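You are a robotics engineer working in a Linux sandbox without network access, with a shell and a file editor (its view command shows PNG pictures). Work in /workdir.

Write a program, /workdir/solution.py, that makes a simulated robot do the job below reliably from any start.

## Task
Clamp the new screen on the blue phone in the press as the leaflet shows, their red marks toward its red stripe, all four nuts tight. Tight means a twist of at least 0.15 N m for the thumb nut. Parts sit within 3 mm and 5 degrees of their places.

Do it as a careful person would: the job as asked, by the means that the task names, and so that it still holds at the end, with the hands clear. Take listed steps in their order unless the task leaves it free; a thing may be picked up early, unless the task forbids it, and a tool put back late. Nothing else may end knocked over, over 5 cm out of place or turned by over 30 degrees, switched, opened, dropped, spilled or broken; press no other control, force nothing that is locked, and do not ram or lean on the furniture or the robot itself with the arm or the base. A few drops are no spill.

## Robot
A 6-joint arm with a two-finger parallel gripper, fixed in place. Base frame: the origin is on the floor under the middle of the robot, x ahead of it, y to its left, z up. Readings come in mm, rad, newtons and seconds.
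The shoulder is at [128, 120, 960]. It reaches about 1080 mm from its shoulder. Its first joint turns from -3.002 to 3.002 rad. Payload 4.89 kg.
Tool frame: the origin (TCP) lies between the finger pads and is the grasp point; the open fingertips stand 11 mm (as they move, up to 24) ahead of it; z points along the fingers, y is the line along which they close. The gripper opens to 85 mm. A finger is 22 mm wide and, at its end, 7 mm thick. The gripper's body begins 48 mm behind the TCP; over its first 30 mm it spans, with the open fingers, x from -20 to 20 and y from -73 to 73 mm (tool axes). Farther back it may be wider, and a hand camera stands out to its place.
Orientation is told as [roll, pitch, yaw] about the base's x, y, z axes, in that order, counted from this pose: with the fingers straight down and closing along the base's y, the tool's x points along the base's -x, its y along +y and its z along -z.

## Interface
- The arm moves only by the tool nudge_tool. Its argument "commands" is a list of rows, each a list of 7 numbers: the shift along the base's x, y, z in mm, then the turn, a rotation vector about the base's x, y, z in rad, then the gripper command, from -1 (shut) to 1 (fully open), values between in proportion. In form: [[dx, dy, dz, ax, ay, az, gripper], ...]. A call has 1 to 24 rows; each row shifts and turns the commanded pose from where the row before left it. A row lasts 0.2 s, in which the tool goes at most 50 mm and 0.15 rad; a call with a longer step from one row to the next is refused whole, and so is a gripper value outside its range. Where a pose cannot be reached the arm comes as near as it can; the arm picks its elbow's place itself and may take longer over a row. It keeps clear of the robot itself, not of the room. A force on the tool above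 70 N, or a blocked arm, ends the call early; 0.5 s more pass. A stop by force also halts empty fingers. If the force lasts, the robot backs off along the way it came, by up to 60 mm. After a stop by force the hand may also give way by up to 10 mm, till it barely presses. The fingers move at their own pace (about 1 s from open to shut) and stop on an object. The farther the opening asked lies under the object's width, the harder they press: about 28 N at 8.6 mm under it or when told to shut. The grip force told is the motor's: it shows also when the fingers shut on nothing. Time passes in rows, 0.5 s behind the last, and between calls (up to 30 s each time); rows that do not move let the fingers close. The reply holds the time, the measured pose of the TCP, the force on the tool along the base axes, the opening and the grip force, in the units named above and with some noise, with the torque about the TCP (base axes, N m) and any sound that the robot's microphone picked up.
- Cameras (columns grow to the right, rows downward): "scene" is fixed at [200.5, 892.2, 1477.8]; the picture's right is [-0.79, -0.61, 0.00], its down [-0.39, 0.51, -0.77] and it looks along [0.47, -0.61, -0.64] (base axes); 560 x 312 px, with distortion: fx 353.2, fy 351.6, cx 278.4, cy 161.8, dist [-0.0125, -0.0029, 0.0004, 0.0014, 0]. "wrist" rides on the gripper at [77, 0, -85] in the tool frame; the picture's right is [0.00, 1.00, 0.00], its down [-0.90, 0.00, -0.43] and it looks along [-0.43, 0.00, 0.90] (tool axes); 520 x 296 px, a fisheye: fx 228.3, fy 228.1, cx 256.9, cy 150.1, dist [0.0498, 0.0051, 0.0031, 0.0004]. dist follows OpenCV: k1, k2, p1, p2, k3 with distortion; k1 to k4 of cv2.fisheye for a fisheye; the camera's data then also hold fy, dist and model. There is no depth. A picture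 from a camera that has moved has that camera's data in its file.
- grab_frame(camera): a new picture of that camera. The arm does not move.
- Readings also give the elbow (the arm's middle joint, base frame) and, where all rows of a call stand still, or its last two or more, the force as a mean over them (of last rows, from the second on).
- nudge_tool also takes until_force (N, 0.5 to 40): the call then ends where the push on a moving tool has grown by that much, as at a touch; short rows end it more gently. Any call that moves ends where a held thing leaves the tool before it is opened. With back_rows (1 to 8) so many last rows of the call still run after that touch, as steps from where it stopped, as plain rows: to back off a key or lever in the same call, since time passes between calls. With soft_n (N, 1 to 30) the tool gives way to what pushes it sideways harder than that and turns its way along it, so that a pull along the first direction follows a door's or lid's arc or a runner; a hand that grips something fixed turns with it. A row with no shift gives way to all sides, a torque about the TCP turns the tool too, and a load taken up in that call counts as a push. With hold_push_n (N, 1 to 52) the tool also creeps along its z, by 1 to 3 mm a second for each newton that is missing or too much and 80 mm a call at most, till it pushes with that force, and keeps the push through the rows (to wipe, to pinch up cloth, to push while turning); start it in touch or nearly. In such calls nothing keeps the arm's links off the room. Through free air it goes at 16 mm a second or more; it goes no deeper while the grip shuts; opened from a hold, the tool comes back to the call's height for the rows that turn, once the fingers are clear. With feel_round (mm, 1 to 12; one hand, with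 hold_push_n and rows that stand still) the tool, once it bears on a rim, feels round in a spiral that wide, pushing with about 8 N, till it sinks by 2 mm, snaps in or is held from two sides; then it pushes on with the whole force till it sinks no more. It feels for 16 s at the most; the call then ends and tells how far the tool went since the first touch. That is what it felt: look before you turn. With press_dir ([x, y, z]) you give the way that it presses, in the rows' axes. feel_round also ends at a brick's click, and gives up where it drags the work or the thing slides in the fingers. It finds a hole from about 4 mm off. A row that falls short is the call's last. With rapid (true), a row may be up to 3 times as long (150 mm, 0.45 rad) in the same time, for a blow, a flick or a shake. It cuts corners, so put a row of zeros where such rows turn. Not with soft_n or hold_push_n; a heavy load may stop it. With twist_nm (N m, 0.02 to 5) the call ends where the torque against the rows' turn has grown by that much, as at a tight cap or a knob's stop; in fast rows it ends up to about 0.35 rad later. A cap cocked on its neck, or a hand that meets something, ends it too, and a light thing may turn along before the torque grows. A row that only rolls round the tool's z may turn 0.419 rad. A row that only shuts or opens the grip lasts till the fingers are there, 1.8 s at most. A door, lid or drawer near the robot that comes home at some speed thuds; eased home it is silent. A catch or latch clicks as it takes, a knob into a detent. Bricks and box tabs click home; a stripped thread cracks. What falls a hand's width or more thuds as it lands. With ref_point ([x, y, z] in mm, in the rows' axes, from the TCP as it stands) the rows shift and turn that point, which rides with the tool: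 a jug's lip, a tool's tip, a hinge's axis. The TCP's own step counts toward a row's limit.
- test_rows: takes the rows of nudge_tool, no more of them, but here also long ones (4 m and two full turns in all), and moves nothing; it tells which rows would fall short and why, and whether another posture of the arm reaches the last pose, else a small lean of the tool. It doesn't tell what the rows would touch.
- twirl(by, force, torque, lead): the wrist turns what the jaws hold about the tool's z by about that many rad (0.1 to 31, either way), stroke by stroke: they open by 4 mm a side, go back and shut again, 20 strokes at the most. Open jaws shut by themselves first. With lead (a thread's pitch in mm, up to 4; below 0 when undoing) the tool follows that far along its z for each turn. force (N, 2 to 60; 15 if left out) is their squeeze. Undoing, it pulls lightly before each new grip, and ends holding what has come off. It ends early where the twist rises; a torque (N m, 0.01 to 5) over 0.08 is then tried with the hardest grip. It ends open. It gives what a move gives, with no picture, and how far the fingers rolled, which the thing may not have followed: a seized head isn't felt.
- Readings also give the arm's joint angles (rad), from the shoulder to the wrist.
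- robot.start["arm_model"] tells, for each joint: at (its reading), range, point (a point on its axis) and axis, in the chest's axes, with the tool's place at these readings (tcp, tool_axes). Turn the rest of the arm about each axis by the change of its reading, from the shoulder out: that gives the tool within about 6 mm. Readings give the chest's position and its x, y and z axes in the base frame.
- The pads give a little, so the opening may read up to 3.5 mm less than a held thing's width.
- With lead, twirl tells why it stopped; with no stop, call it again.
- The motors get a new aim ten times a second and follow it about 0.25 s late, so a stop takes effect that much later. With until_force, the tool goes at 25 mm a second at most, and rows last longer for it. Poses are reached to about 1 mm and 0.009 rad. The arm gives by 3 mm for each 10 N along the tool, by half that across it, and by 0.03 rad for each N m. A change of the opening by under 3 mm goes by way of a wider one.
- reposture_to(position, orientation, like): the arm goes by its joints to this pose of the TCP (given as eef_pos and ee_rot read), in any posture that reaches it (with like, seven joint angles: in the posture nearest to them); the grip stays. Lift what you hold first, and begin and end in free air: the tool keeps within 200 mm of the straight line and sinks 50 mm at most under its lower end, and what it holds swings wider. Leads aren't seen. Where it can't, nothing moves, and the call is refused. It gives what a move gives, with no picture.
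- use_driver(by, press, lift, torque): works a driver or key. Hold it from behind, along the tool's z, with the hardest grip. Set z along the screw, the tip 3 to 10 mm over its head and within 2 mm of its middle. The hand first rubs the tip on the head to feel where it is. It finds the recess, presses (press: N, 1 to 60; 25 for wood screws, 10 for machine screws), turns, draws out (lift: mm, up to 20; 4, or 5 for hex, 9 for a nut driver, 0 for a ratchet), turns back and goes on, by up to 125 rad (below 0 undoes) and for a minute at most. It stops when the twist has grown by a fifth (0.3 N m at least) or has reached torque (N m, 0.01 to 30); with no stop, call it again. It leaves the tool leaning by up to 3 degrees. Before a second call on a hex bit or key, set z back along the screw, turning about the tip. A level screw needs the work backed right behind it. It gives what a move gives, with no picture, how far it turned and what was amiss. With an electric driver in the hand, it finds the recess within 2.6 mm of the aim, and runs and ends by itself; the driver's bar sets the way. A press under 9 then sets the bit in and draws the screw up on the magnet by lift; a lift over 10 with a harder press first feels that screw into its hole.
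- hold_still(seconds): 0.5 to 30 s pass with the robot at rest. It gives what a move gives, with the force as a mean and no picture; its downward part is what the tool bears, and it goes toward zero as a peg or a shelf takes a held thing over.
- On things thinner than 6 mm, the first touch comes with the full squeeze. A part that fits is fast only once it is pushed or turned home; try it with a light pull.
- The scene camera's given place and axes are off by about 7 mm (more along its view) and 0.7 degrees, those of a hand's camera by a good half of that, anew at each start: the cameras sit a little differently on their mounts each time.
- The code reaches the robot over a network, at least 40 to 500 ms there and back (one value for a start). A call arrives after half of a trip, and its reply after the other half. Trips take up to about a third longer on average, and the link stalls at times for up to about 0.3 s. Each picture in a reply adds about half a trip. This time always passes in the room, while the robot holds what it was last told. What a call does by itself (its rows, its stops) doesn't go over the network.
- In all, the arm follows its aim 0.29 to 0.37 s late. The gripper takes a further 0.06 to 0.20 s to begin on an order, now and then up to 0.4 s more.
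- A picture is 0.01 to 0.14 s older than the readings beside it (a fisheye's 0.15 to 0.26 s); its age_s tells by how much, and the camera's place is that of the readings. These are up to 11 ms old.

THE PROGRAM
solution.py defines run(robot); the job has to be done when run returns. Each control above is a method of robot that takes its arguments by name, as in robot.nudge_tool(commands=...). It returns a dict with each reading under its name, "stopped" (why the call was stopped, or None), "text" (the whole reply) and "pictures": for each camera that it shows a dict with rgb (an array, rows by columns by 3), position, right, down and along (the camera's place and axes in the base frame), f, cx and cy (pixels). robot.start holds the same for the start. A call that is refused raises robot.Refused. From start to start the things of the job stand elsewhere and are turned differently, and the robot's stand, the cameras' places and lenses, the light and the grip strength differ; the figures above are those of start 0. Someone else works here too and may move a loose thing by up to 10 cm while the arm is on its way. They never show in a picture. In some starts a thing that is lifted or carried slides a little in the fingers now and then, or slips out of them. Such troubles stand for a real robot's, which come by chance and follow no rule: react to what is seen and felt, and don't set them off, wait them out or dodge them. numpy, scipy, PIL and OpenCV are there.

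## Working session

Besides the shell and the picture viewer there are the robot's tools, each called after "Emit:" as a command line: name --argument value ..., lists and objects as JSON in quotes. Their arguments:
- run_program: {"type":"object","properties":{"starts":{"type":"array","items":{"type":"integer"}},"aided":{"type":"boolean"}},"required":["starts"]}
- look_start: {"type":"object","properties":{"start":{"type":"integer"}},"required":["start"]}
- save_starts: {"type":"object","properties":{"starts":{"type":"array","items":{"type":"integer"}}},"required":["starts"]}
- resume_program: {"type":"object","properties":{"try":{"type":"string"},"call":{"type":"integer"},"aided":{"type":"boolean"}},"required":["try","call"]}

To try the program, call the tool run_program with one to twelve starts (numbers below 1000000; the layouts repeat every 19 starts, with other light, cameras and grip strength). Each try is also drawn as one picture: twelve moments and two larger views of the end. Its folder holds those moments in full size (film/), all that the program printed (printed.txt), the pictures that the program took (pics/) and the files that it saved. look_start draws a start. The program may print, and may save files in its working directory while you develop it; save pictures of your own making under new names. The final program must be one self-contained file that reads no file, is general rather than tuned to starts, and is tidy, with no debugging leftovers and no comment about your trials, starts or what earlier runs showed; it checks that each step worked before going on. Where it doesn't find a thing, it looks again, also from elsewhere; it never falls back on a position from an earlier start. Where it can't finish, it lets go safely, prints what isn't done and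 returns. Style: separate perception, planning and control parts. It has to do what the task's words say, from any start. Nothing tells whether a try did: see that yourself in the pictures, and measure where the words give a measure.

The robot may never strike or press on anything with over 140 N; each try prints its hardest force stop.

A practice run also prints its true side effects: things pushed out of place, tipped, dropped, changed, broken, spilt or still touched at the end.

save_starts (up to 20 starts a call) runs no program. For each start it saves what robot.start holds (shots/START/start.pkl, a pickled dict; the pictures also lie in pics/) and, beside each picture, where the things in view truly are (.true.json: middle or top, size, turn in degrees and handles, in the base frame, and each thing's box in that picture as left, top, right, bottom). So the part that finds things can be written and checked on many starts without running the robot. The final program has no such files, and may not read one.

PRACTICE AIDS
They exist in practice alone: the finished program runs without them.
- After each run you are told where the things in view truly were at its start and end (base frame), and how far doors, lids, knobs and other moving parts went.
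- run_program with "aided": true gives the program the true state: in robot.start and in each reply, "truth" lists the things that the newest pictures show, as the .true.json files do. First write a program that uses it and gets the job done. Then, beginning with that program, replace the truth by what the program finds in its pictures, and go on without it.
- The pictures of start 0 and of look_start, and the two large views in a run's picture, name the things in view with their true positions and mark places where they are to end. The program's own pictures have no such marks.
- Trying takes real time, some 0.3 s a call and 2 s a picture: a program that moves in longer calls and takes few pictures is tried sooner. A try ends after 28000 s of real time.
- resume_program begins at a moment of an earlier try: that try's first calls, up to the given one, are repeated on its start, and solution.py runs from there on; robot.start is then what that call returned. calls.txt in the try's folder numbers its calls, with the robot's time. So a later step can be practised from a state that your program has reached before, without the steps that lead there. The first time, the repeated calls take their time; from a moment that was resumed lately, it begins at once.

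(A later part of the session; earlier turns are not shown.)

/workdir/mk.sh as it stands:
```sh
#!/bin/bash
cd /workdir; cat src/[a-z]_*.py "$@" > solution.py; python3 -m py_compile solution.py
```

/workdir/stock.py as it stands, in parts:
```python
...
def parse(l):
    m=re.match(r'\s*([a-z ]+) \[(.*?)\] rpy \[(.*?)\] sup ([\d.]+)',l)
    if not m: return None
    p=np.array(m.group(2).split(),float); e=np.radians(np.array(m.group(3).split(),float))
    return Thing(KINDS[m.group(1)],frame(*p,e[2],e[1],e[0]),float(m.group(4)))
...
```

```bash
cd /workdir; cat src/g_plan.py
```

```text
# ======================================================================================
# Planning
# ======================================================================================

PLAY = 8.0
PITCHES = (0, 7, -7, 13, -13, 19, -19, 25, -25, 31, -31)
HOVER = 45.0
LEAST_CLEARANCE = 1.2
GOOD_CLEARANCE = 6.0
TRAVEL_CLEARANCE = 10.0
TURNING_ROOM = 125.0
PUT_ASIDE_COST = 150.0
RETRY_COST = 60.0
IMPOSSIBLE = 1e4
# How far the hand can lean close to the bench, in degrees; at negative pitches the camera comes down.
LEAST_PITCH, MOST_PITCH, MOST_ROLL = -33, 54, 45
RESCUE_PITCHES = (0, 11, -11, 22, -22, 33, -33, 44, 54)
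# How far the fingertips reach past the points that they pinch, and the cost of so small a hold.
BITES = ((9, 0), (6, 5), (4, 20), (2.5, 40))
TOUCH_DOWN = 4.0
DRAG = 30.0
# Pitches of the shut fingers, in degrees, and where along the hand's x their tips then press.
DRAG_CONTACTS = ((0, 0), (0, 9), (0, -9), (25, 11), (-25, -11), (45, 11))


class Reach:
    """Which hand poses the arm reaches, from the lengths of its links."""

    def __init__(self, start):
        model = start["arm_model"]
        base, shoulder, _, elbow, wrist, bend, flange = np.array(model["point"])
        lateral = np.array(model["axis"][1])
        self.base = base + start["chest position"]
        self.length = sum(np.linalg.norm(np.cross(link, lateral)) for link in (elbow - shoulder, wrist - elbow))
        self.offset = (bend - base) @ lateral
        self.wrist_link = (bend - flange) @ model["axis"][5]
        self.hand_length = (model["tcp"] - bend) @ model["axis"][6]
        self.wrist_range = model["range"][6][1]

    def wrist_centre(self, hand):
        return transform(hand, (0, 0, self.hand_length)) - self.base

    def bearing(self, hand):
        """The angle of the first joint."""
        centre = self.wrist_centre(hand)
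        return np.arctan2(centre[1], centre[0]) - np.arcsin(self.offset / np.linalg.norm(centre[:2]))

    def wound_yaw(self, hand):
        """The hand's yaw, counted the way that the last joint has to turn."""
        return self.bearing(hand) + wrap(yaw_of(hand) - self.bearing(hand))

    def covers(self, hand):
        """Whether the arm gets there with its forearm's end well above the hand."""
        bearing = self.bearing(hand)
        lateral = np.array([-np.sin(bearing), np.cos(bearing), 0])
        outward = np.cross(lateral, hand[:3, 2])
        outward /= np.linalg.norm(outward)
        forearm_end = self.wrist_centre(hand) - self.offset * lateral - self.wrist_link * outward
        return (np.linalg.norm(forearm_end) < self.length - 12 and forearm_end[2] + self.base[2] > hand[2, 3] + 100
                and abs(wrap(yaw_of(hand) - bearing)) < self.wrist_range - 0.15)

    def pulled_in(self, hand):
        """The pose, moved toward the robot as far as is needed to reach it."""
        inward = (self.base - place_of(hand)) * [1, 1, 0]
        poses = (frame(*share * inward) @ hand for share in np.arange(0, 0.5, 0.01))
        return next((pose for pose in poses if self.covers(pose)), hand)

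    def between(self, start, end, step, turn_step=0.12):
        """Evenly spaced poses from one pose to another."""
        ends = np.array([[*place_of(pose), self.wound_yaw(pose),
                          *Rotation.from_matrix(pose[:3, :3]).as_euler("xyz")[1::-1]] for pose in (start, end)])
        change = ends[1] - ends[0]
        count = int(np.ceil(max(np.linalg.norm(change[:3]) / step, np.abs(change[3:]).sum() / turn_step, 1)))
        return [frame(*values) for values in np.linspace(*ends, count + 1)]


def walls(scene):
    """Blocks that the hand has to go round: the leaflet, and the wall behind it with its sill."""
    width, height = LEAFLET_SIZE
    leaning = scene.leaflet @ frame(pitch=LEAFLET_LEAN) @ frame(100, width / 2 - 4, -80)
    return [Block(leaning, (200, 2 * width, height + 85)),
            *(Block(scene.leaflet @ frame(depth + 100, 0, z), (200, 2000, 1000)) for depth, z in BACK_ROOM)]


def obstacles(scene, without=None):
    return walls(scene) + scene.clutter(without)


@lru_cache
def hand_points(*gaps):
    """Points that outline the hand with its fingers at each of these gaps."""
    points = np.vstack([fill_in(solid, 4) for gap in gaps for solid in finger_solids(gap)]
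                       + [fill_in(solid, 10) for solid in UPPER_HAND + [PALM]])
    return points[np.unique(np.round(points / 3), axis=0, return_index=True)[1]]


def clearance(hand, points, blocks, enough=25.0):
    """The least distance from points that ride with the hand to the blocks."""
    points = transform(hand, points)
    least = enough
    for block in blocks:
        if block.distances(place_of(hand)) < 140 + max(block.top - hand[2, 3], 0):
            low = points[points[:, 2] < block.top + least]
            least = block.distances(low).min(initial=least)
    return least


def above(blocks, z):
    return [block for block in blocks if block.top > z + 1]


def clearance_cost(hand, width, underside, blocks):
    """The cost of closing or opening the fingers round a part here; what lies under the part doesn't count."""
    room = GOOD_CLEARANCE
    for back in (0, HOVER):
        room = clearance(backed(hand, back), hand_points(width, width + PLAY), above(blocks, underside + back), room)
        if room < LEAST_CLEARANCE:
            return IMPOSSIBLE
    return 3 * (GOOD_CLEARANCE - room)


def yaw_cost(hand):
    """The camera does best on the robot's side."""
    return 1.5 * abs(yaw_of(hand))


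@dataclass
class Grasp:
    """The hand's pose in a part's frame, and the part's pose in the hand once the pads have squared it."""
    hand: np.ndarray
    in_hand: np.ndarray
    width: float
    cost: float


def overhang(kind, in_hand):
    """How far the fingertips reach below a held part."""
    half = kind.size[1] / 2
    tips = box((-11, 11), (-half - 7, half + 7), (-fingertip(2 * half),))
    return -transform(inverse(in_hand), tips)[:, 2].min()


def closing_turns(kind):
    """The turns about a part's z at which the fingers close across its width."""
    count = {STOP: 4, WASHER: 24, NUT: 24}.get(kind, 2)
    return np.arange(count) * FULL_TURN / count


@lru_cache
def grasps_of(kind):
    """All the ways to hold an upright part of a kind, the plainest first."""
    width, grasps = kind.size[1], []
    for turn, tip, shift, pitch, roll in itertools.product(closing_turns(kind), kind.tips, kind.shifts, PITCHES, kind.rolls):
        cost = abs(pitch) + 4 * abs(roll) + abs(shift) + 3 * (tip - kind.tips[0])
        pitch, roll = np.radians([pitch, roll])
        if kind is STOP:
            shift += STOP_HOLE * (np.cos(turn) + np.sin(turn))
        height = tip + 11 * abs(np.sin(pitch)) + ((width + PLAY) / 2 + 7) * abs(np.sin(roll))
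        at_tips = frame(yaw=turn) @ frame(shift, 0, height, 0, pitch)
        sunk = frame(z=fingertip(width) - width / 2 * abs(np.sin(roll)))
        hand = at_tips @ frame(roll=roll) @ frame(z=fingertip(width))
        grasps.append(Grasp(hand, inverse(at_tips @ sunk), width, cost))
    return sorted(grasps, key=lambda grasp: grasp.cost)


def righting(in_hand):
    """The hand's attitude that holds a part most nearly upright, of those that it can take close to the bench."""
    pitch, roll = np.meshgrid(np.arange(LEAST_PITCH, MOST_PITCH + 1), np.arange(-MOST_ROLL, MOST_ROLL + 1))
    possible = np.hypot(pitch / np.where(pitch < 0, LEAST_PITCH, MOST_PITCH), roll / MOST_ROLL) <= 1
    pitch, roll = np.radians(pitch[possible]), np.radians(roll[possible])
    best = np.argmax(np.c_[-np.sin(pitch), np.cos(pitch) * np.sin(roll), np.cos(pitch) * np.cos(roll)] @ in_hand[:3, 2])
    return frame(pitch=pitch[best], roll=roll[best])


def pinches(kind):
    """Yields the lines along which a part can be pinched: direction, length and the middles of parallel lines."""
    length, width, height = kind.size
    core = {STOP: (STOP_HOLE, STOP_HOLE, 8), NUT: (0, 0, 11)}.get(kind, (0, 0, height / 2))
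    along = np.arange(-48, 49, 12) if length > OPEN else [0]
    across = (0, 20, -20) if width > 40 else [0]
    for turn in closing_turns(kind)[::1 if kind.period else 2]:
        direction = frame(yaw=turn)[:3, 1]
        yield direction, width, box(along, [0], [0]) + core - (direction @ core) * direction
    for sign in (1, -1):
        yield np.array([0, 0, sign]), height, box(along, across, [height / 2]) + (*core[:2], 0)


def rescue_grasps(thing):
    """Ways to take a part however it lies, those first that hold it best and let the hand set it most upright."""
    grasps = []
    for direction, width, middles in pinches(thing.kind):
        line = thing.pose[:3, :3] @ direction
        yaw, slope = np.arctan2(-line[0], line[1]), np.degrees(np.arcsin(np.clip(line[2], -1, 1)))
        rolls = {np.sign(slope) * max(abs(slope) - askew, 0) for askew in (0, 3, 10, 20, 30)}
        for roll, pitch in itertools.product([roll for roll in rolls if abs(roll) <= MOST_ROLL], RESCUE_PITCHES):
            square, turned = (inverse(thing.pose) @ frame(yaw=yaw, roll=np.radians(angle)) @ frame(pitch=np.radians(pitch))
                              for angle in (slope, roll))
            askew = abs(slope - roll)
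            left = np.degrees(tilt_of(righting(inverse(square)) @ inverse(square)))
            for middle, slide, (bite, risk) in itertools.product(middles, (0, 7, -7), BITES):
                depth = frame(slide, 0, fingertip(width) - bite)
                hand = at_place(turned, middle) @ raised(depth, -width / 2 * np.sin(np.radians(askew)))
                cost = risk + 1.5 * askew + abs(slide) + 0.4 * (abs(pitch) + abs(slope) + abs(middle[0])) + max(left - 10, 0)
                grasps.append(Grasp(hand, inverse(at_place(square, middle) @ depth), width, cost))
    return sorted(grasps, key=lambda grasp: grasp.cost)


def alike_poses(kind, pose):
    """The poses in which a part looks just as in this one."""
    return [pose @ frame(yaw=turn) for turn in np.arange(0, FULL_TURN - 0.01, kind.period or FULL_TURN / 12)]


class Planner:
    """Chooses parts, grasps, places to let go and ways between them."""

    def __init__(self, scene, reach):
        self.scene, self.reach = scene, reach
        self.tried = []

    def visit_cost(self, hand, width, underside, blocks):
        """The cost of coming down to a hand pose round a part."""
        if not (self.reach.covers(hand) and self.reach.covers(backed(hand, HOVER + 15))):
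            return IMPOSSIBLE
        return clearance_cost(hand, width, underside, blocks) + yaw_cost(hand)

    def retry_cost(self, hand, kind):
        """The cost of closing the fingers where they have closed before, or just as before elsewhere on the part."""
        cost = 0.0
        for other in self.tried:
            distance = np.linalg.norm(transform(hand - other, (0, 0, -20)))
            if distance < 7 and abs(hand[:3, 1] @ other[:3, 1]) > 0.94:
                cost += RETRY_COST
            elif distance < kind.size[0] and hand[:3, 2] @ other[:3, 2] > 0.9993:
                cost += RETRY_COST / 2
        return cost

    def seating_cost(self, kind, in_hand, goal, blocks=None):
        """The cost of bringing a held part to a pose in the press. A nut has to be held on the hand's axis."""
        if kind is NUT and (tilt_of(in_hand) > 0.07 or np.linalg.norm(in_hand[:2, 3]) > 1.6):
            return IMPOSSIBLE
        return self.visit_cost(goal @ inverse(in_hand), kind.size[1], goal[2, 3], blocks or obstacles(self.scene))

    def seating(self, in_hand, seat, blocks=None):
        """The least cost of putting a held part in its seat, with the part's pose there."""
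        def least_cost(goal):
            return yaw_cost(goal @ inverse(in_hand))

        best = IMPOSSIBLE, None
        for goal in sorted(alike_poses(seat.kind, self.scene.press @ seat.pose), key=least_cost):
            if least_cost(goal) < best[0]:
                cost = self.seating_cost(seat.kind, in_hand, goal, blocks)
                best = (cost, goal) if cost < best[0] else best
        return best

    def best_grasps(self, thing, seats):
        """For each seat the cheapest grasp with its cost, which includes setting the part down once on the way."""
        blocks = obstacles(self.scene, without=thing)
        best = [(IMPOSSIBLE, None)] * len(seats)
        for grasp in grasps_of(thing.kind):
            if grasp.cost >= max(entry[0] for entry in best):
                break
            hand = thing.pose @ grasp.hand
            picking = grasp.cost + self.retry_cost(hand, thing.kind)
            picking += self.visit_cost(hand, grasp.width, thing.pose[2, 3], blocks)
            for index, seat in enumerate(seats):
                if picking < best[index][0]:
                    cost = picking + min(self.seating(grasp.in_hand, seat, blocks)[0], PUT_ASIDE_COST)
                    if cost < best[index][0]:
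                        best[index] = cost, grasp
        return best

    def mounting_move(self, things, seats):
        """The upright part that is easiest to mount, with its grasp and its seat, or None."""
        options = [self.best_grasps(thing, seats) for thing in things]
        pairs = zip(*linear_sum_assignment([[entry[0] for entry in row] for row in options]))
        row, column = min(pairs, key=lambda pair: options[pair[0]][pair[1]][0])
        grasp = options[row][column][1]
        return grasp and (things[row], grasp, seats[column])

    def rescuing_move(self, thing):
        """The part with a grasp that takes it from where it has fallen, and no seat; or None."""
        blocks, least, best = obstacles(self.scene, without=thing), IMPOSSIBLE, None
        for grasp in rescue_grasps(thing):
            if grasp.cost >= least:
                break
            hand = thing.pose @ grasp.hand
            cost = grasp.cost + self.retry_cost(hand, thing.kind)
            if cost < least:
                cost += self.visit_cost(backed(hand, TOUCH_DOWN), grasp.width, -np.inf, blocks)
            if cost < least and clearance(hand, hand_points(grasp.width + 20), [thing.block]) > 0:
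                least, best = cost, grasp
        return best and (thing, best, None)

    def next_move(self, seats):
        """The part to take next with its grasp and its seat, or None. Parts that are in the way come first."""
        for seat in seats:
            if upper := self.scene.topmost_over(seat.kind, self.scene.press @ seat.pose):
                return None if upper.kind is NUT else self.rescuing_move(upper)
        things = self.scene.loose(seats[0].kind)
        odd = [thing for thing in things if not thing.upright]
        for group in (odd, list(filter(self.scene.is_on_press, things)), things):
            upright = [thing for thing in group if thing.upright]
            move = (upright and self.mounting_move(upright, seats)) or next(filter(None, map(self.rescuing_move, group)), None)
            if move:
                return move
        return None

    def dragging(self, thing):
        """The hand poses between which shut fingers, pressed on a part, draw it into the open; or None."""
        body = transform(thing.pose, thing.kind.body)
        blocks = above(obstacles(self.scene, without=thing), body[:, 2].min() + 1)
        top, turns = place_of(raised(thing.middle, thing.kind.size[2] / 2)), np.radians(np.arange(-180, 180, 30))

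        def is_free(hand):
            return self.visit_cost(hand, 0, -np.inf, blocks) < IMPOSSIBLE

        hands = list(filter(is_free, (frame(*top, yaw, np.radians(pitch)) @ frame(-contact, 0, fingertip(0))
                                      for pitch, contact in DRAG_CONTACTS for yaw in sorted(turns, key=abs))))
        options = []
        for way in (DRAG * frame(yaw=turn)[:3, 0] for turn in turns):
            rooms = [clearance(frame(*share * way), body, blocks) for share in np.linspace(0, 1, 5)]
            hand = next((hand for hand in hands if is_free(frame(*way / 2) @ hand) and is_free(frame(*way) @ hand)), None)
            if hand is not None and min(rooms) > min(rooms[0], 0) - 1:
                end = frame(*way) @ hand
                cost = self.retry_cost(end, thing.kind) + 0.2 * apart(end, self.scene.press) - sum(rooms)
                options.append((cost, (hand, end)))
        return min(options, key=lambda option: option[0], default=(0, None))[1]

    def free_places(self, kind, on_risers):
        """Poses where a part can lie: on the risers for parts of its size, then among the parts' places on the bench."""
        scene = self.scene
        risers = [home.pose for home in scene.homes if on_risers and home.kind.size[:2] == kind.size[:2]
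                  and home.pose[2, 3] > scene.bench + 6]
        on_bench = np.array([home.pose[:2, 3] for home in scene.homes if home.pose[2, 3] < scene.bench + 6]
                            + [scene.press[:2, 3]], np.float32)
        area = cv2.convexHull(on_bench)
        spots = [frame(*point, yaw) for point in level_grid(on_bench.min(0), on_bench.max(0), scene.bench, 10).reshape(-1, 3)
                 if cv2.pointPolygonTest(area, point[:2].tolist(), True) > 0 for yaw in (0, np.pi / 2)]
        middle = scene.press @ frame(-120, -110)
        return sorted(risers, key=lambda pose: pose[0, 3]) + sorted(spots, key=lambda pose: apart(pose, middle))

    def putting_aside(self, held, width):
        """The hand pose that sets a held part down, as upright as it can, where it can be taken afresh; or None."""
        kind, blocks = held.kind, obstacles(self.scene)
        lying = righting(held.pose) @ held.pose
        lying = kind.laid(frame(yaw=-yaw_of(lying)) @ lying)
        places = self.free_places(kind, on_risers=tilt_of(lying) < 0.2)
        for room, place in itertools.product((22, 14, 7), places):
            if clearance(place, kind.outline, above(blocks, place[2, 3])) > room:
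                turns = [place, place @ frame(yaw=np.pi)] if kind.period else alike_poses(kind, place)
                hands = [pose @ lying @ inverse(held.pose) for pose in turns]
                costs = [self.visit_cost(hand, width, place[2, 3], blocks) for hand in hands]
                if min(costs) < IMPOSSIBLE and self.reach.covers(frame(*place_of(place) + (0, 0, 80))):
                    return hands[np.argmin(costs)]
        return None

    def close_poses(self, thing):
        """Hand poses for a close look at a thing."""
        blocks = obstacles(self.scene)
        poses = map(self.reach.pulled_in, circling_poses(place_of(thing.middle), 90)[::2])
        return [pose for pose in poses if clearance(pose, hand_points(OPEN), blocks) > TRAVEL_CLEARANCE]

    def headroom(self, pose, points):
        """How far the hand has to rise from a pose to be clear of the press and the parts."""
        blocks = self.scene.clutter()
        return next((lift for lift in range(0, 150, 6) if clearance(
            raised(pose, lift), points, blocks, TRAVEL_CLEARANCE) >= TRAVEL_CLEARANCE), 150)

    def hop(self, start, end, points, step):
        """Three legs of poses: up from the start, over all that lies between, and down to the end."""
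        poses = self.reach.between(start, end, step)
        needs = np.array([self.headroom(pose, points) for pose in poses])
        index = np.arange(len(poses))
        lifts = (needs - 12 * np.maximum(np.abs(index[:, None] - index) - 1, 0)).max(1)
        lifts = np.minimum(np.maximum.accumulate(lifts), np.maximum.accumulate(lifts[::-1])[::-1])
        poses = [raised(pose, lift) for pose, lift in zip(poses, lifts)]
        return [self.reach.between(start, poses[0], step), poses, self.reach.between(poses[-1], end, step)]

    def drawn_back(self, pose, points):
        """Two stations on the way from a pose to where the hand is free to turn: back from the leaflet, then upright."""
        leaflet = self.scene.leaflet
        depth = max(place_of(inverse(leaflet) @ pose)[0] + TURNING_ROOM, 0)
        back = frame(*-depth * leaflet[:3, 0]) @ pose
        stations = [raised(pose, self.headroom(pose, points)) for pose in (back, frame(*place_of(back), yaw_of(back)))]
        return [stations[0], self.reach.pulled_in(stations[1])]

    def route(self, start, end, points, step):
        """The legs of a way for the hand, whose outline the points give."""
        legs, blocks = self.hop(start, end, points, step), walls(self.scene)
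        if not all(self.reach.covers(pose) and clearance(pose, points, blocks) > TRAVEL_CLEARANCE for pose in legs[1]):
            stations = [start, *self.drawn_back(start, points), *self.drawn_back(end, points)[::-1], end]
            legs = [leg for pair in zip(stations, stations[1:]) for leg in self.hop(*pair, points, step)]
        return [leg[1:] for leg in legs if not np.allclose(leg[0], leg[-1], atol=0.012)]


def survey_poses(middle, yaw=0.0):
    """Hand poses from which the camera sees the whole work area round a point."""
    spots = [(-100, 230), (10, 170), (10, 0), (-110, 40), (-110, -140), (20, -150), (60, -300), (-100, -310)]
    return [frame(middle[0] + x, middle[1] + y, middle[2] + 190, yaw) for x, y in spots]


def circling_poses(middle, distance=120):
    """Hand poses from which the camera sees a point closely from many sides."""
    sides = [(-90, 0, 0), (-90, -25, 0), (0, 0, 25), (0, 0, 0), (0, 0, -25), (90, -25, 0), (90, 0, 0), (150, 0, 0)]
    return [frame(*middle, 0, pitch, roll) @ frame(yaw=yaw) @ frame(25, 0, distance) for yaw, pitch, roll in np.radians(sides)]
```

```bash
cd /workdir; cat src/c_view.py src/d_search.py
```

```text
# ======================================================================================
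# Perception: cameras and edge fitting
# ======================================================================================


class View:
    """One picture with its camera. A hand camera's view also knows what the fingers hide."""

    def __init__(self, picture, hand=None, gap=None):
        self.rgb = picture["rgb"].astype(np.float32)
        self.focal = np.array([picture["f"], picture.get("fy", picture["f"])])
        self.centre = np.array([picture["cx"], picture["cy"]])
        self.dist = np.array(picture.get("dist", np.zeros(5)), float)
        self.fisheye = picture.get("model") == "fisheye"
        axes = np.array([picture["right"], picture["down"], picture["along"]]).T
        self.told = np.eye(4)
        self.told[:3, :3] = Rotation.from_matrix(axes).as_matrix()
        self.told[:3, 3] = picture["position"]
        self.hand, self.gap = hand, gap
        self.set_mount(np.zeros(6))

    def set_mount(self, mount):
        """Correct the told camera pose by the camera's offset on its mount."""
        self.pose = self.told @ twist(mount)
        self.clear = np.zeros(self.rgb.shape[:2], np.uint8)
        self.clear[3:-3, 3:-3] = 1
        if self.hand is None:
            return
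        self.clear &= cv2.circle(np.zeros_like(self.clear), self.centre.astype(int), int(1.1 * self.focal[0]), 1, -1)
        hidden = np.zeros_like(self.clear)
        for solid in finger_solids(self.gap) + [PALM]:
            pixels = self.project(transform(self.hand, fill_in(solid, 20)))
            cv2.fillConvexPoly(hidden, cv2.convexHull(np.round(pixels).astype(np.int32)), 1)
        margin = 5 if np.any(mount) else 25
        self.clear[cv2.dilate(hidden, np.ones((margin, margin), np.uint8)) > 0] = 0

    def project(self, points):
        local = (np.asarray(points, float) - place_of(self.pose)) @ self.pose[:3, :3]
        k = self.dist
        if self.fisheye:
            radius = np.hypot(local[..., 0], local[..., 1]) + 1e-9
            angle = np.arctan2(radius, local[..., 2])
            square = angle * angle
            scale = angle * (1 + square * (k[0] + square * (k[1] + square * (k[2] + square * k[3])))) / radius
            flat = local[..., :2] * scale[..., None]
        else:
            flat = local[..., :2] / np.maximum(local[..., 2:], 1e-3)
            square = np.minimum((flat ** 2).sum(-1, keepdims=True), 2.0)
            flat = flat * (1 + square * (k[0] + square * k[1]))
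        return flat * self.focal + self.centre

    def sees(self, pixels):
        """Which of the pixels lie in the picture and aren't hidden by the fingers."""
        cols = np.clip(np.round(pixels[..., 0]), 0, self.clear.shape[1] - 1).astype(int)
        rows = np.clip(np.round(pixels[..., 1]), 0, self.clear.shape[0] - 1).astype(int)
        return self.clear[rows, cols] > 0

    def sample(self, pixels):
        pixels = pixels.astype(np.float32)
        return cv2.remap(self.rgb, pixels[..., 0], pixels[..., 1], cv2.INTER_CUBIC,
                         borderMode=cv2.BORDER_REPLICATE)

    def colours(self, points):
        """Colours at those of the points that are in sight."""
        pixels = self.project(points)
        return self.sample(pixels[None])[0][self.sees(pixels)]


def outline_points(view, kind, pose):
    """Points along a part's outlines as this view sees them.

    Returns, for each edge that shows, the edge with its points and tangents in the part's frame.
    """
    to_camera = inverse(view.pose) @ pose

    def flatten(points):
        local = transform(to_camera, points)
        return local[:, :2] / np.maximum(local[:, 2:], 1.0) * view.focal[0]

    eye = place_of(inverse(to_camera))
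    edges = [edge for edge in kind.edges
             if edge.solid or edge.facing * (eye[2] - edge.corners[0, 2]) > 0.25 * np.linalg.norm(eye)]
    hulls = []
    for edge in edges:
        flat = flatten(edge.corners).astype(np.float32)
        order = cv2.convexHull(flat, returnPoints=False).ravel()
        hulls.append((edge.corners[order], flat[order]))
    found = []
    for edge, (corners, flat) in zip(edges, hulls):
        spans = np.roll(corners, -1, axis=0) - corners
        lengths = np.linalg.norm(view.project(transform(pose, corners + spans))
                                 - view.project(transform(pose, corners)), axis=1)
        counts = np.clip((lengths / 2.5).astype(int), 1, 40)
        side = np.repeat(np.arange(len(corners)), counts)
        shares = np.concatenate([(np.arange(count) + 1) / (count + 1) for count in counts])
        points = corners[side] + shares[:, None] * spans[side]
        keep = lengths[side] > 0.3
        for other, (_, around) in zip(edges, hulls):
            if other is not edge and edge.solid and other.solid:
                along = np.roll(around, -1, axis=0) - around
                along /= np.linalg.norm(along, axis=1, keepdims=True) + 1e-9
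                offset = flatten(points)[:, None] - around
                keep &= (along[:, 0] * offset[..., 1] - along[:, 1] * offset[..., 0]).min(1) < 0.05
        tangents = spans[side] / (np.linalg.norm(spans[side], axis=1, keepdims=True) + 1e-9)
        found.append((edge, points[keep], tangents[keep]))
    return found


@dataclass
class Matches:
    """Outline points of one part paired with the edges that one view shows next to them."""
    view: View
    points: np.ndarray
    pixels: np.ndarray
    normals: np.ndarray
    strength: np.ndarray
    edge_index: np.ndarray
    share_seen: float

    def errors(self, pose):
        return ((self.view.project(transform(pose, self.points)) - self.pixels) * self.normals).sum(1)

    def rates(self, pose, pivot):
        """How the errors change as the part shifts along and turns about the pivot's axes."""
        points = transform(pose, self.points)
        moved = self.view.project(points[:, None] + 0.01 * pivot[:3, :3].T) - self.view.project(points)[:, None]
        shift = (moved * self.normals[:, None]).sum(2) / 0.01
        return np.c_[shift, np.cross(transform(inverse(pivot), points), shift)]


def match_edges(view, kind, pose, reach):
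    """Search up to reach pixels across a part's outlines for the edges in the picture."""
    step = 0.25
    offsets = np.arange(-reach - 2, reach + 2 + step / 2, step)
    nearness = np.exp(-0.5 * (offsets / (1.2 * reach)) ** 2) * (np.abs(offsets) <= reach)
    columns, total = [], 0
    for index, (edge, points, tangents) in enumerate(outline_points(view, kind, pose)):
        total += len(points)
        pixels = view.project(transform(pose, points))
        along = view.project(transform(pose, points + 0.1 * tangents)) - pixels
        normals = along[:, ::-1] * [1, -1] / (np.linalg.norm(along, axis=1, keepdims=True) + 1e-9)
        seen = view.sees(pixels) & view.sees(pixels + 2 * normals) & view.sees(pixels - 2 * normals)
        if not seen.any():
            continue
        points, pixels, normals = points[seen], pixels[seen], normals[seen]
        probes = pixels[:, None] + offsets[None, :, None] * normals[:, None]
        profiles = view.sample(probes) @ np.array(edge.mixes, np.float32).T
        slopes = gaussian_filter1d(profiles, 0.7 / step, axis=1, order=1, mode="nearest") / step
        response = -edge.sign * slopes[..., 0] if edge.sign else np.linalg.norm(slopes, axis=2)
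        peaks = (response >= np.roll(response, 1, 1)) & (response >= np.roll(response, -1, 1))
        score = np.maximum(response, 0) * peaks * nearness * view.sees(probes)
        best = np.clip(score.argmax(1), 1, len(offsets) - 2)
        rows = np.arange(len(best))
        before, peak, after = (response[rows, best + shift] for shift in (-1, 0, 1))
        shift = np.clip(0.5 * (after - before) / np.maximum(2 * peak - before - after, 1e-6), -1, 1)
        found = pixels + (offsets[best] + shift * step)[:, None] * normals
        columns.append((points, found, normals, peak * (score[rows, best] > 0), np.full(len(best), index)))
    if not columns:
        return None
    joined = [np.concatenate(column) for column in zip(*columns)]
    return Matches(view, *joined, share_seen=len(joined[0]) / total)


@dataclass(eq=False)
class Thing:
    """A part at a pose, and its seat once it is mounted.

    Its support is the share of its outlines that the pictures bear out, and its least support
    that share in the direction where it is worst.
    """
    kind: Kind
    pose: np.ndarray
    support: float = 0.0
    least_support: float = 0.0
    share_seen: float = 0.0
    seat: Seat = None
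    resting: bool = True

    @property
    def middle(self):
        return self.pose @ frame(z=self.kind.size[2] / 2)

    @property
    def block(self):
        return Block(self.pose, self.kind.size)

    @property
    def upright(self):
        return tilt_of(self.pose) < 0.1


ON_BENCH = (30, 30, 0, 0, 0, 1)
ANY_HEIGHT = (30, 30, 30, 0, 0, 1)
ANY_POSE = (30, 30, 30, 0.3, 0.3, 1)
IN_FINGERS = (2, 0.5, 1, 0, 0.05, 0.02)
MOUNT_SPREAD = (5, 5, 9, 0.01, 0.01, 0.01)
BLUR_SPREAD = 0.3
WEAKEST_EDGE = 2.5
POOR_SUPPORT, FAIR_SUPPORT, GOOD_SUPPORT = 0.5, 0.6, 0.68


def judge(thing, matches, swell):
    """Note how well the matched edges bear a thing's pose out."""
    thing.support = thing.least_support = thing.share_seen = 0.0
    if matches:
        good = np.concatenate([(np.abs(match.errors(thing.pose) + swell) < 1) & (match.strength > WEAKEST_EDGE)
                               for match in matches])
        ways = np.vstack([match.rates(thing.pose, frame())[:, :2] for match in matches])
        ways /= np.linalg.norm(ways, axis=1, keepdims=True) + 1e-9
        thing.support, thing.share_seen = good.mean(), max(match.share_seen for match in matches)
        thing.least_support = eigvalsh(ways[good].T @ ways[good], ways.T @ ways + 1e-6 * np.eye(2))[0]


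def fit(things, views, spread=ON_BENCH, reaches=(6, 3, 2), axes=None, mount=None):
    """Move the things until their outlines lie on the edges in the views.

    spread tells how far a thing may be off along and about each of its axes (or the given
    axes); 0 fixes that freedom. With mount, the camera's offset is fitted too, and returned.
    Each thing's seventh unknown is the amount by which blur swells its outline.
    """
    first = [thing.pose for thing in things]
    pivots = [pose if axes is None else at_place(axes, place_of(pose)) for pose in first]
    scale = np.concatenate([(*spread[:5], spread[5] * bool(thing.kind.period), BLUR_SPREAD) for thing in things]
                           + [np.multiply(MOUNT_SPREAD, mount is not None)])
    state = np.r_[np.zeros(7 * len(things)), np.zeros(6) if mount is None else mount]
    free = scale > 0
    pairs = []
    for reach in reaches:
        pairs = [(index, match) for index, thing in enumerate(things) for view in views
                 if (match := match_edges(view, thing.kind, thing.pose, reach))]
        for slack in np.linspace(reach / 2, max(0.35, reach / 6), 5):
            normal = np.diag(0.25 / np.where(free, scale, 1) ** 2)
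            pull = normal @ state
            for index, match in pairs:
                own = slice(7 * index, 7 * index + 7)
                pose = things[index].pose
                errors = match.errors(pose) + state[own][6]
                rates = np.zeros((len(errors), len(state)))
                rates[:, own] = np.c_[match.rates(pose, at_place(pivots[index], place_of(pose))), np.ones(len(errors))]
                if mount is not None:
                    rates[:, -6:] = -match.rates(pose, match.view.pose)
                weights = np.clip(match.strength / 10, 0, 1) ** 2 * (match.strength > WEAKEST_EDGE)
                weighted = rates.T * weights / (1 + (errors / slack) ** 2)
                normal, pull = normal + weighted @ rates, pull + weighted @ errors
            state[free] -= np.linalg.solve(normal[np.ix_(free, free)], pull[free])
            for index, thing in enumerate(things):
                change = twist(state[7 * index:7 * index + 6])
                thing.pose = pivots[index] @ change @ inverse(pivots[index]) @ first[index]
            for view in views if mount is not None else ():
                view.set_mount(state[-6:])
    for index, thing in enumerate(things):
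        judge(thing, [match for owner, match in pairs if owner == index], state[7 * index + 6])
    return None if mount is None else state[-6:]


# ======================================================================================
# Perception: searching for the things
# ======================================================================================

LAYER = 4.0


def level_grid(low, high, z, cell):
    """Points of a level rectangle, indexed by x and y."""
    xs, ys = np.meshgrid(np.arange(low[0], high[0], cell), np.arange(low[1], high[1], cell), indexing="ij")
    return np.dstack([xs, ys, np.full_like(xs, z)])


def top_view(view, grid):
    """The picture as if it were painted on the grid, and which cells it covers."""
    pixels = view.project(grid)
    ahead = (grid - place_of(view.pose)) @ view.pose[:3, 2] > 0
    return view.sample(pixels), view.sees(pixels) & ahead


def spot_pad(view, z):
    """Where the yellow pad on its teal mat would be if it lay at this height, or None."""
    cell = 4.0
    grid = level_grid((100, -1100), (1300, 1100), z, cell)
    rgb, seen = top_view(view, grid)
    count, labels = cv2.connectedComponents((is_yellow(rgb) & seen).astype(np.uint8))
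    teal, best, best_score = is_teal(rgb) & seen, None, 0.1
    for label in range(1, count):
        blob = labels == label
        size = blob.sum() * cell ** 2 / (PAD.size[0] * PAD.size[1])
        if 0.3 < size < 3:
            around = (cv2.dilate(blob.astype(np.uint8), np.ones((11, 11), np.uint8)) > 0) & ~blob
            score = teal[around].mean() * min(size, 1 / size)
            if score > best_score:
                best, best_score = grid[blob].mean(0), score
    return best


def edge_field(views, grid, mixes, sign):
    """Outward direction and sureness of the edges that the views agree on in the grid's plane.

    The numbers are complex. With sign 0, edges of either sign count and the angles are doubled.
    """
    total, weights = np.zeros(grid.shape[:2], np.complex64), 1e-9
    for view in views:
        rgb, seen = top_view(view, grid)
        planes = cv2.GaussianBlur(rgb, (0, 0), 0.8) @ np.array(mixes, np.float32).T
        slopes = np.gradient(planes, axis=0) + 1j * np.gradient(planes, axis=1)
        if sign:
            sureness = -sign * slopes[..., 0] / (np.abs(slopes[..., 0]) + WEAKEST_EDGE)
        else:
            sureness = (slopes ** 2).sum(-1) / ((np.abs(slopes) ** 2).sum(-1) + WEAKEST_EDGE ** 2)
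        sight = place_of(view.pose) - grid
        weight = np.abs(sight[..., 2]) ** 3 / (sight ** 2).sum(-1) ** 2
        weight *= cv2.erode(seen.astype(np.uint8), np.ones((3, 3)))
        total, weights = total + weight * sureness, weights + weight
    return (total / weights).astype(np.complex64)


def template(kind, attitude):
    """A part's outlines from straight above, in level layers.

    Yields the mixes, sign and height of each piece with its points, its normals (both as complex
    numbers) and its weight. A solid's top may be lighter or darker than its sides, so its sign is left open.
    """
    overhead = View(dict(rgb=np.zeros((1, 1, 3)), f=1e5 / kind.size[0], cx=0, cy=0,
                         position=(0, 0, 1000), right=(1, 0, 0), down=(0, -1, 0), along=(0, 0, -1)))
    outlines = outline_points(overhead, kind, attitude)
    total = sum(np.sqrt(len(points)) for _, points, _ in outlines)
    for edge, points, tangents in outlines:
        points = transform(attitude, points)
        normals = 1j * np.exp(1j * np.angle(tangents @ attitude[:3, :3].T @ [1, 1j, 0]))
        layers = np.round(points[:, 2] / LAYER) * LAYER
        for z in np.unique(layers):
            yield ((edge.mixes, 0 if edge.solid else edge.sign, z), points[layers == z] @ [1, 1j, 0],
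                   normals[layers == z], 1 / (total * np.sqrt(len(points))))


class Matcher:
    """Slides a kind's outlines over the edges that the views show within a rectangle."""

    def __init__(self, kind, views, low, high):
        self.kind, self.views, self.spectra = kind, views, {}
        self.cell = float(np.clip(kind.size[0] / 45, 1.25, 3))
        margin = 0.6 * kind.size[0]
        self.grid = level_grid(np.subtract(low, margin), np.add(high, margin), 0, self.cell)
        self.outside = ((self.grid[..., :2] < low) | (self.grid[..., :2] > high)).any(-1)
        self.shape = [cv2.getOptimalDFTSize(size) for size in self.outside.shape]

    def spectrum(self, mixes, sign, z):
        key = mixes, sign, round(z)
        if key not in self.spectra:
            self.spectra[key] = fft2(edge_field(self.views, self.grid + (0, 0, z), mixes, sign), self.shape)
        return self.spectra[key]

    def kernels(self, pieces, yaw):
        kernels = {key: np.zeros(self.shape, np.complex64) for key, *_ in pieces}
        for key, points, normals, weight in pieces:
            cells = np.round(points * np.exp(1j * yaw) / self.cell)
            np.add.at(kernels[key], (cells.real.astype(int), cells.imag.astype(int)),
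                      weight * (normals * np.exp(1j * yaw)) ** (1 if key[1] else 2))
        return {key: fft2(kernel).conj() for key, kernel in kernels.items()}

    def likely_poses(self, heights, angles=(0, 0), least=-1):
        """Yields scores and poses, the best first, for the part lying at these angles at one of the heights."""
        attitude = self.kind.lying(angles)
        period = FULL_TURN if abs(attitude[2, 2]) < 0.99 else self.kind.period
        tried = list(itertools.product(np.arange(0, period or 1e-3, 3.0 * self.cell / self.kind.size[0]), heights))
        pieces = list(template(self.kind, attitude))
        best, chosen = np.full(self.outside.shape, -1.0), np.zeros(self.outside.shape, int)
        for index, (yaw, height) in enumerate(tried):
            if height == heights[0]:
                kernels = self.kernels(pieces, yaw)
            score = ifft2(sum(self.spectrum(mixes, sign, z + height) * kernel for (mixes, sign, z), kernel in kernels.items()))
            score = score.real[:best.shape[0], :best.shape[1]]
            chosen[score > best], best = index, np.maximum(best, score)
        best[self.outside] = -1
        while best.max() > least:
            peak = np.unravel_index(best.argmax(), best.shape)
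            yaw, height = tried[chosen[peak]]
            yield float(best[peak]), frame(*self.grid[peak][:2], height, yaw) @ attitude
            best[np.linalg.norm(self.grid - self.grid[peak], axis=-1) < 0.8 * self.kind.size[1]] = -1


def best_match(kind, views, middle, half):
    """The score and pose of the best match for a level part within a square round a point."""
    return next(Matcher(kind, views, middle[:2] - half, middle[:2] + half).likely_poses([middle[2]]))


def best_views(views, pose, count=5):
    """The views that show a place from nearest and most nearly from above."""
    place = place_of(pose)

    def merit(view):
        sight = place_of(view.pose) - place
        return view.sees(view.project(place + box((-9, 9), (-9, 9), (9,)))).mean() * sight[2] / (sight @ sight)

    return sorted((view for view in views if merit(view) > 0), key=merit, reverse=True)[:count]


def find_leaflet(views, press):
    """The foot of the leaflet behind the press: the views agree on its print only in its true plane."""
    def face(foot, half_width, cell):
        sheet = level_grid((15, -half_width), (130, half_width), 0, cell)
        return edge_field(views, transform(foot @ frame(pitch=LEAFLET_LEAN - np.pi / 2), sheet), BRIGHT, 1)

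    def agreement(foot):
        return (np.abs(face(foot, 180, 3)) ** 2).mean()

    foot = press @ frame(PRESS.size[0] / 2 + 60, 0, -PRESS.size[2])
    for changes in ([frame(x) for x in range(-60, 100, 4)], [frame(yaw=yaw / 100) for yaw in range(-16, 17, 2)],
                    [frame(x) for x in range(-6, 7)], [frame(yaw=yaw / 200) for yaw in range(-3, 4)]):
        foot = max((foot @ change for change in changes), key=agreement)
    cell, span = 2, round(LEAFLET_SIZE[0] / 2)
    sides = np.abs(face(foot, LEAFLET_SIZE[0] / 2 + 100, cell).imag.mean(0))
    shifts = np.arange(-100, 100, cell)
    return foot @ frame(y=shifts[np.argmax(sides[:-span] * sides[span:] * np.exp(-0.5 * (shifts / 50) ** 2))])


def sight_line_at(view, point, z):
    """Where the camera's line of sight through a point has the height z."""
    eye = place_of(view.pose)
    return eye + (point - eye) * (z - eye[2]) / (point[2] - eye[2])


def find_press(views, spotter, spot):
    """The press and the pad beside it, given a spot that lay in line with the pad in one view."""
    matches = [best_match(PAD, views, sight_line_at(spotter, spot, z), 60) for z in np.arange(-150, 150, 10) + spot[2]]
    pad = max(matches, key=lambda match: match[0])[1]
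    score, press = best_match(PRESS, views, place_of(pad), 320)
    things = [Thing(PRESS, press), Thing(PAD, pad)]
    fit(things, views, ANY_HEIGHT)
    return things if score > 0.5 and all(has_colour(thing, views) for thing in things) else None


def calibrate(views, landmarks):
    """The hand camera's offset on its mount, from how the landmarks show in views from all sides."""
    return fit(landmarks, views, ANY_HEIGHT, (16, 11, 7, 4, 2, 2), mount=np.zeros(6))


def has_colour(thing, views):
    """Whether a thing has its kind's colours; glare may spoil them in most of the views."""
    def shows(test, patch):
        samples = [view.colours(transform(thing.pose, patch)) for view in views]
        votes = [test(np.median(colours, axis=0)) for colours in samples if len(colours)]
        return bool(votes) and np.mean(votes) > 0.3

    return all(shows(*colour) for colour in thing.kind.colours)


def measure(kind, pose, views, levels):
    """The ways a thing may lie near a pose: anyhow, or at rest on one of the levels, a function of its pose."""
    free = Thing(kind, pose, resting=False)
    fit([free], views, ANY_POSE, (8, 5, 3, 2))
    options = [free]
    for start, attitude, z in itertools.product((free.pose, pose), map(kind.lying, kind.rests), levels(free.middle)):
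        under = start @ inverse(attitude)
        if abs(z - under[2, 3]) < 9 and tilt_of(under) < 0.3:
            thing = Thing(kind, frame(*sight_line_at(views[0], place_of(under), z), yaw_of(under)) @ attitude)
            fit([thing], views, ON_BENCH, (4, 2), axes=np.eye(4))
            if start is free.pose and np.abs(transform(start, kind.body) - transform(thing.pose, kind.body))[:, 2].max() < 2.5:
                return [thing]
            options.append(thing)
    return options


def track(thing, view):
    """The thing as a close view shows it, or None if it isn't there."""
    seen = replace(thing)
    fit([seen], [view], ON_BENCH, (6, 3, 2), axes=np.eye(4))
    return seen if seen.support > FAIR_SUPPORT and seen.share_seen > 0.3 else None


def find_in_hand(kind, view, in_hand):
    """A held part's pose in the hand frame. The pads centre it, but it may have slid or swung between them."""
    sags, swings, tries = (0, -4), (0, 0.12, -0.12), []
    if kind is WASHER:
        kind, sags, swings = replace(kind, edges=kind.edges[:1]), (0,), (0,)
    for slide, sag, swing in itertools.product((0, 4, -4), sags, swings):
        thing = Thing(kind, view.hand @ at_place(frame(pitch=swing) @ in_hand, place_of(in_hand) + [slide, 0, sag]))
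        fit([thing], [view], IN_FINGERS, (4, 2), axes=view.hand)
        tries.append((thing.support - (0.06 if tries else 0), thing))
        if tries[0][0] > 0.85:
            break
    best = max(tries, key=lambda entry: entry[0])[1]
    seen = inverse(view.hand) @ best.pose
    return replace(best, pose=at_place(seen, place_of(seen) * [1, 0, 1]))
```

```bash
cd /workdir; cat xlog.py; echo ------; cat xdrop.py; echo -----; cat t36.py; cat o1.txt o2.txt | cut -c1-200
```

```text
# ---- development logging ----
import time as _time
np.set_printoptions(suppress=True,linewidth=200,precision=2)
_LOG=open('log.txt','w')
_N=[0,0]
def L(*a): print(*a,file=_LOG,flush=True)
def _e(p): return np.degrees(Rotation.from_matrix(p[:3,:3]).as_euler('xyz'))
def _show(t): return '%s %s rpy %s sup %.2f/%.2f seen %.2f'%(t.kind.name,place_of(t.pose),_e(t.pose),t.support,t.least_support,t.share_seen)
class _Spy:
    def __init__(s,r): s.r=r; s.start=r.start; s.Refused=r.Refused
    def __getattr__(s,n):
        f=getattr(s.r,n)
        def g(**k):
            l=f(**k); _N[0]+=1
            if l.get('t',0)>7000: raise SystemExit('time cap')
            if n=='grab_frame': L('   #%d pic %s'%(_N[0],k['camera'])); return l
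            if n=='hold_still': return l
            o={a:b for a,b in k.items() if a!='commands'}
            L('   #%d %s%s'%(_N[0],n[:5],len(k.get('commands',''))),o or '','t',l['t'],l['eef_pos'],np.degrees(l['ee_rot']),'F',l.get('mean force',l['ft_force']),l['ft_torque'],'gap',l['finger_gap'],l['finger_force'],('STOP '+l['stopped'][:130]) if l['stopped'] else '',
              {a:b for a,b in l.items() if not a.startswith('stopped') and a not in ('t','eef_pos','ee_rot','ft_force','mean force','ft_torque','finger_gap','finger_force','text','joint angles','elbow','chest position','chest axes','pictures','truth',"joints allow a turn about the tool's z of")} or '')
            return l
        return g
def _wrap(obj,name,before=None,after=None):
    f=obj[name] if isinstance(obj,dict) else getattr(obj,name)
    def g(*a,**k):
        if before: before(*a,**k)
        r=f(*a,**k)
        if after: after(r,*a,**k)
        return r
    if isinstance(obj,dict): obj[name]=g
    else: setattr(obj,name,g)
_G=globals(); _T={}
def _stock(r,sc,views):
    _T['sc']=sc
    L('STOCK press',place_of(sc.press),_e(sc.press),'leaflet',place_of(sc.leaflet),_e(sc.leaflet))
    for t in sc.things: L('  ',_show(t),'SEATED' if t.seat else '')
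_wrap(Scene,'find_laid_out',after=_stock)
_wrap(Scene,'fallen',after=lambda r,sc,s,v,p,m,c:sc.lacks(s) and L('FALLEN',m,' | '.join(_show(t)[:-10]+'r'*t.resting for t in r[:3])))
_wrap(Planner,'dragging',after=lambda r,p,t:L('DRAG',r and (place_of(r[0]),_e(r[0]),place_of(r[1])-place_of(r[0]))))
_wrap(_G,'calibrate',after=lambda r,v,l:L('MOUNT',repr(r.round(5).tolist()),[_show(t) for t in l]))
_wrap(_G,'track',after=lambda r,t,v:L('VERIFY' if t.seat else 'TRACK',*((_show(r),'moved',place_of(r.pose)-place_of(t.pose),'%.1f'%np.degrees(wrap(yaw_of(r.pose)-yaw_of(t.pose)))) if r else ('FAILED',_show(t)))))
_wrap(_G,'find_in_hand',after=lambda r,k,v,ih:L('INHAND',_show(r),'d',place_of(r.pose)-place_of(ih),_e(r.pose@inverse(ih))))
_wrap(Planner,'next_move',after=lambda r,p,s:L('PLAN',r and (_show(r[0]),'grasp',place_of(r[1].hand),_e(r[0].pose@r[1].hand),'w',r[1].width,'cost %.0f'%r[1].cost,'seat',r[2] and place_of(r[2].pose))))
_wrap(Planner,'putting_aside',after=lambda r,*a:L('ASIDE',r is not None and (place_of(r),_e(r),'left %.0f'%np.degrees(tilt_of(r@a[1].pose)))))
_wrap(Arm,'settle',before=lambda a,t,**k:L('SETTLE',place_of(t),_e(t)))
_wrap(Job,'insert',after=lambda r,j,s:L('INSERT',r,s.kind.name,j.held and 'miss %s %s'%(place_of(inverse(j.scene.press@s.pose)@j.arm.pose@j.held.pose),_e(inverse(j.scene.press@s.pose)@j.arm.pose@j.held.pose))))
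_print=print
def print(*a,**k):
    if 'file' not in k: _print('>>>',*a,file=_LOG,flush=True); _print('#%d'%_N[0],*[str(x).replace('Looking again: ','')[:70] for x in a])
    else: _print(*a,**k)
_run=run
def run(robot):
    t=_time.process_time()
    try: _run(_Spy(robot))
    except SystemExit as e: print(e)
    L('CPU',_time.process_time()-t)
------


# ---- development: let go of parts on the way ----
import pickle as _pickle
_RNG=np.random.default_rng()
_PROFILES=[{'corner stop':2,'clamp bar':3,'thumb nut':1},{'blue phone':2,'new screen':2,'rubber pad':1,'pressure plate':2},{'washer':4,'thumb nut':3},{'new screen':1,'pressure plate':1,'clamp bar':2,'washer':2}]
_D={'rows':None,'truth':[],'job':None,'left':dict(_PROFILES[_RNG.integers(len(_PROFILES))])}
_next=Planner.next_move
def _next2(p,seats):
    r=_next(p,seats); _D['rescue']=bool(r) and r[2] is None; return r
Planner.next_move=_next2
_pick=Job.pick
def _pick2(job,thing,grasp):
    _D['job']=job; _D['rows']=None
    r=_pick(job,thing,grasp)
    if not _D['rescue'] and _D['left'].get(thing.kind.name,0)>0 and _RNG.random()<0.8: _D['rows']=int(_RNG.integers(0,13))
    return r
Job.pick=_pick2
class _Drop:
    def __init__(s,r): s.r=r; s.start=r.start; s.Refused=r.Refused
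    def __getattr__(s,n): return getattr(s.r,n)
    def grab_frame(s,**k):
        l=s.r.grab_frame(**k)
        if 'truth' in l: _D['truth'].append((_N[0]+1,l['truth'])); _pickle.dump(_D['truth'],open('truth.pkl','wb'))
        return l
    def nudge_tool(s,commands,**k):
        job=_D['job']
        if job and job.held and _D['rows'] is not None:
            if k or any(abs(r[0])+abs(r[1])+abs(r[2])<1e-9 for r in commands): _D['rows']=None
            elif _D['rows']<len(commands) or (len(commands)<3 and commands[0][2]<0):
                i=min(_D['rows'],len(commands)-1); _D['rows']=None; g=commands[0][6]; _D['left'][job.held.kind.name]-=1
                wide=2*(job.held_width+10)/OPEN-1
                L('DROP',job.held.kind.name,'at',place_of(job.arm.aim@job.held.pose)+np.sum([r[:3] for r in commands[:i+1]],0)-place_of(job.scene.press))
                _print('#%d'%_N[0],'DROP',job.held.kind.name)
                s.r.nudge_tool(commands=[r[:6]+[wide if j>=i else g] for j,r in enumerate(commands)])
                return s.r.nudge_tool(commands=[[0]*6+[g]])
            else: _D['rows']-=len(commands)
        return s.r.nudge_tool(commands=commands,**k)
MOST_TRIES=30
FIRST_TURN=7.0
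Job.tighten=lambda j:None
_run2=run
def run(robot):
    _run2(_Drop(robot))
-----
from stock import *
import time
for run in sys.argv[1:]:
    R,first,S=stocks(run)
    for s in S:
        if len(s['ks'])<11 or all(t.seat for t in s['things']) or (run[-2:] in('78','82') and s['a'] not in (277,470,531,595,650)): continue
        sc,seats=scene_of(R,first,s); V=[R.view(k) for k in s['ks'][:11]]; t0=time.time()
        n=sum(bool(t.seat) for t in sc.things); sc.review(V); n2=sum(bool(t.seat) for t in sc.things); seats=sc.next_seats(); out=''
        if n2!=n: out+=' MOUNTED %d->%d'%(n,n2)
        if seats and sc.lacks(seats):
            for m,c in FALL_SEARCHES:
                C=sc.fallen(seats,V,s['trail'],m,c)
                out+=' %d:'%m+','.join('%s%.2f/%.2f'%('T' if true_one(t,s['truth'],11) else 'F',t.support,t.least_support) for t in C[:4])
                sc.add([t for t in C if true_one(t,s['truth'],11)],seats)
                if not sc.lacks(seats): break
            else: out+=' MISSING'
        if 'F' in out or 'M' in out or '600' in out: print(run[-2:],s['a'],seats and seats[0].kind.name,out,'%.0fs'%(time.time()-t0),flush=True)
    print(run,'done',flush=True)
78 531 washer  110:T0.72/0.66,F0.62/0.58,T0.67/0.63 600:T0.70/0.64,F0.60/0.53 169s
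78 595 washer  110:T0.77/0.75 600:F0.74/0.70,T0.73/0.70,F0.66/0.56 144s
78 650 washer  110:F0.65/0.57,F0.70/0.53 600:T0.80/0.77,F0.65/0.57,T0.73/0.69 127s
019_start78 done
84 819 clamp bar  MOUNTED 10->9 6s
```

```bash
cd /workdir; ./mk.sh xlog.py; python3 -m pyflakes solution.py 2>&1 | head; python3 -c "import ast;ast.parse(open('solution.py').read())"; wc -l solution.py; cp -r src src_020
```

```text
python3.13: No module named pyflakes
1949 solution.py
```

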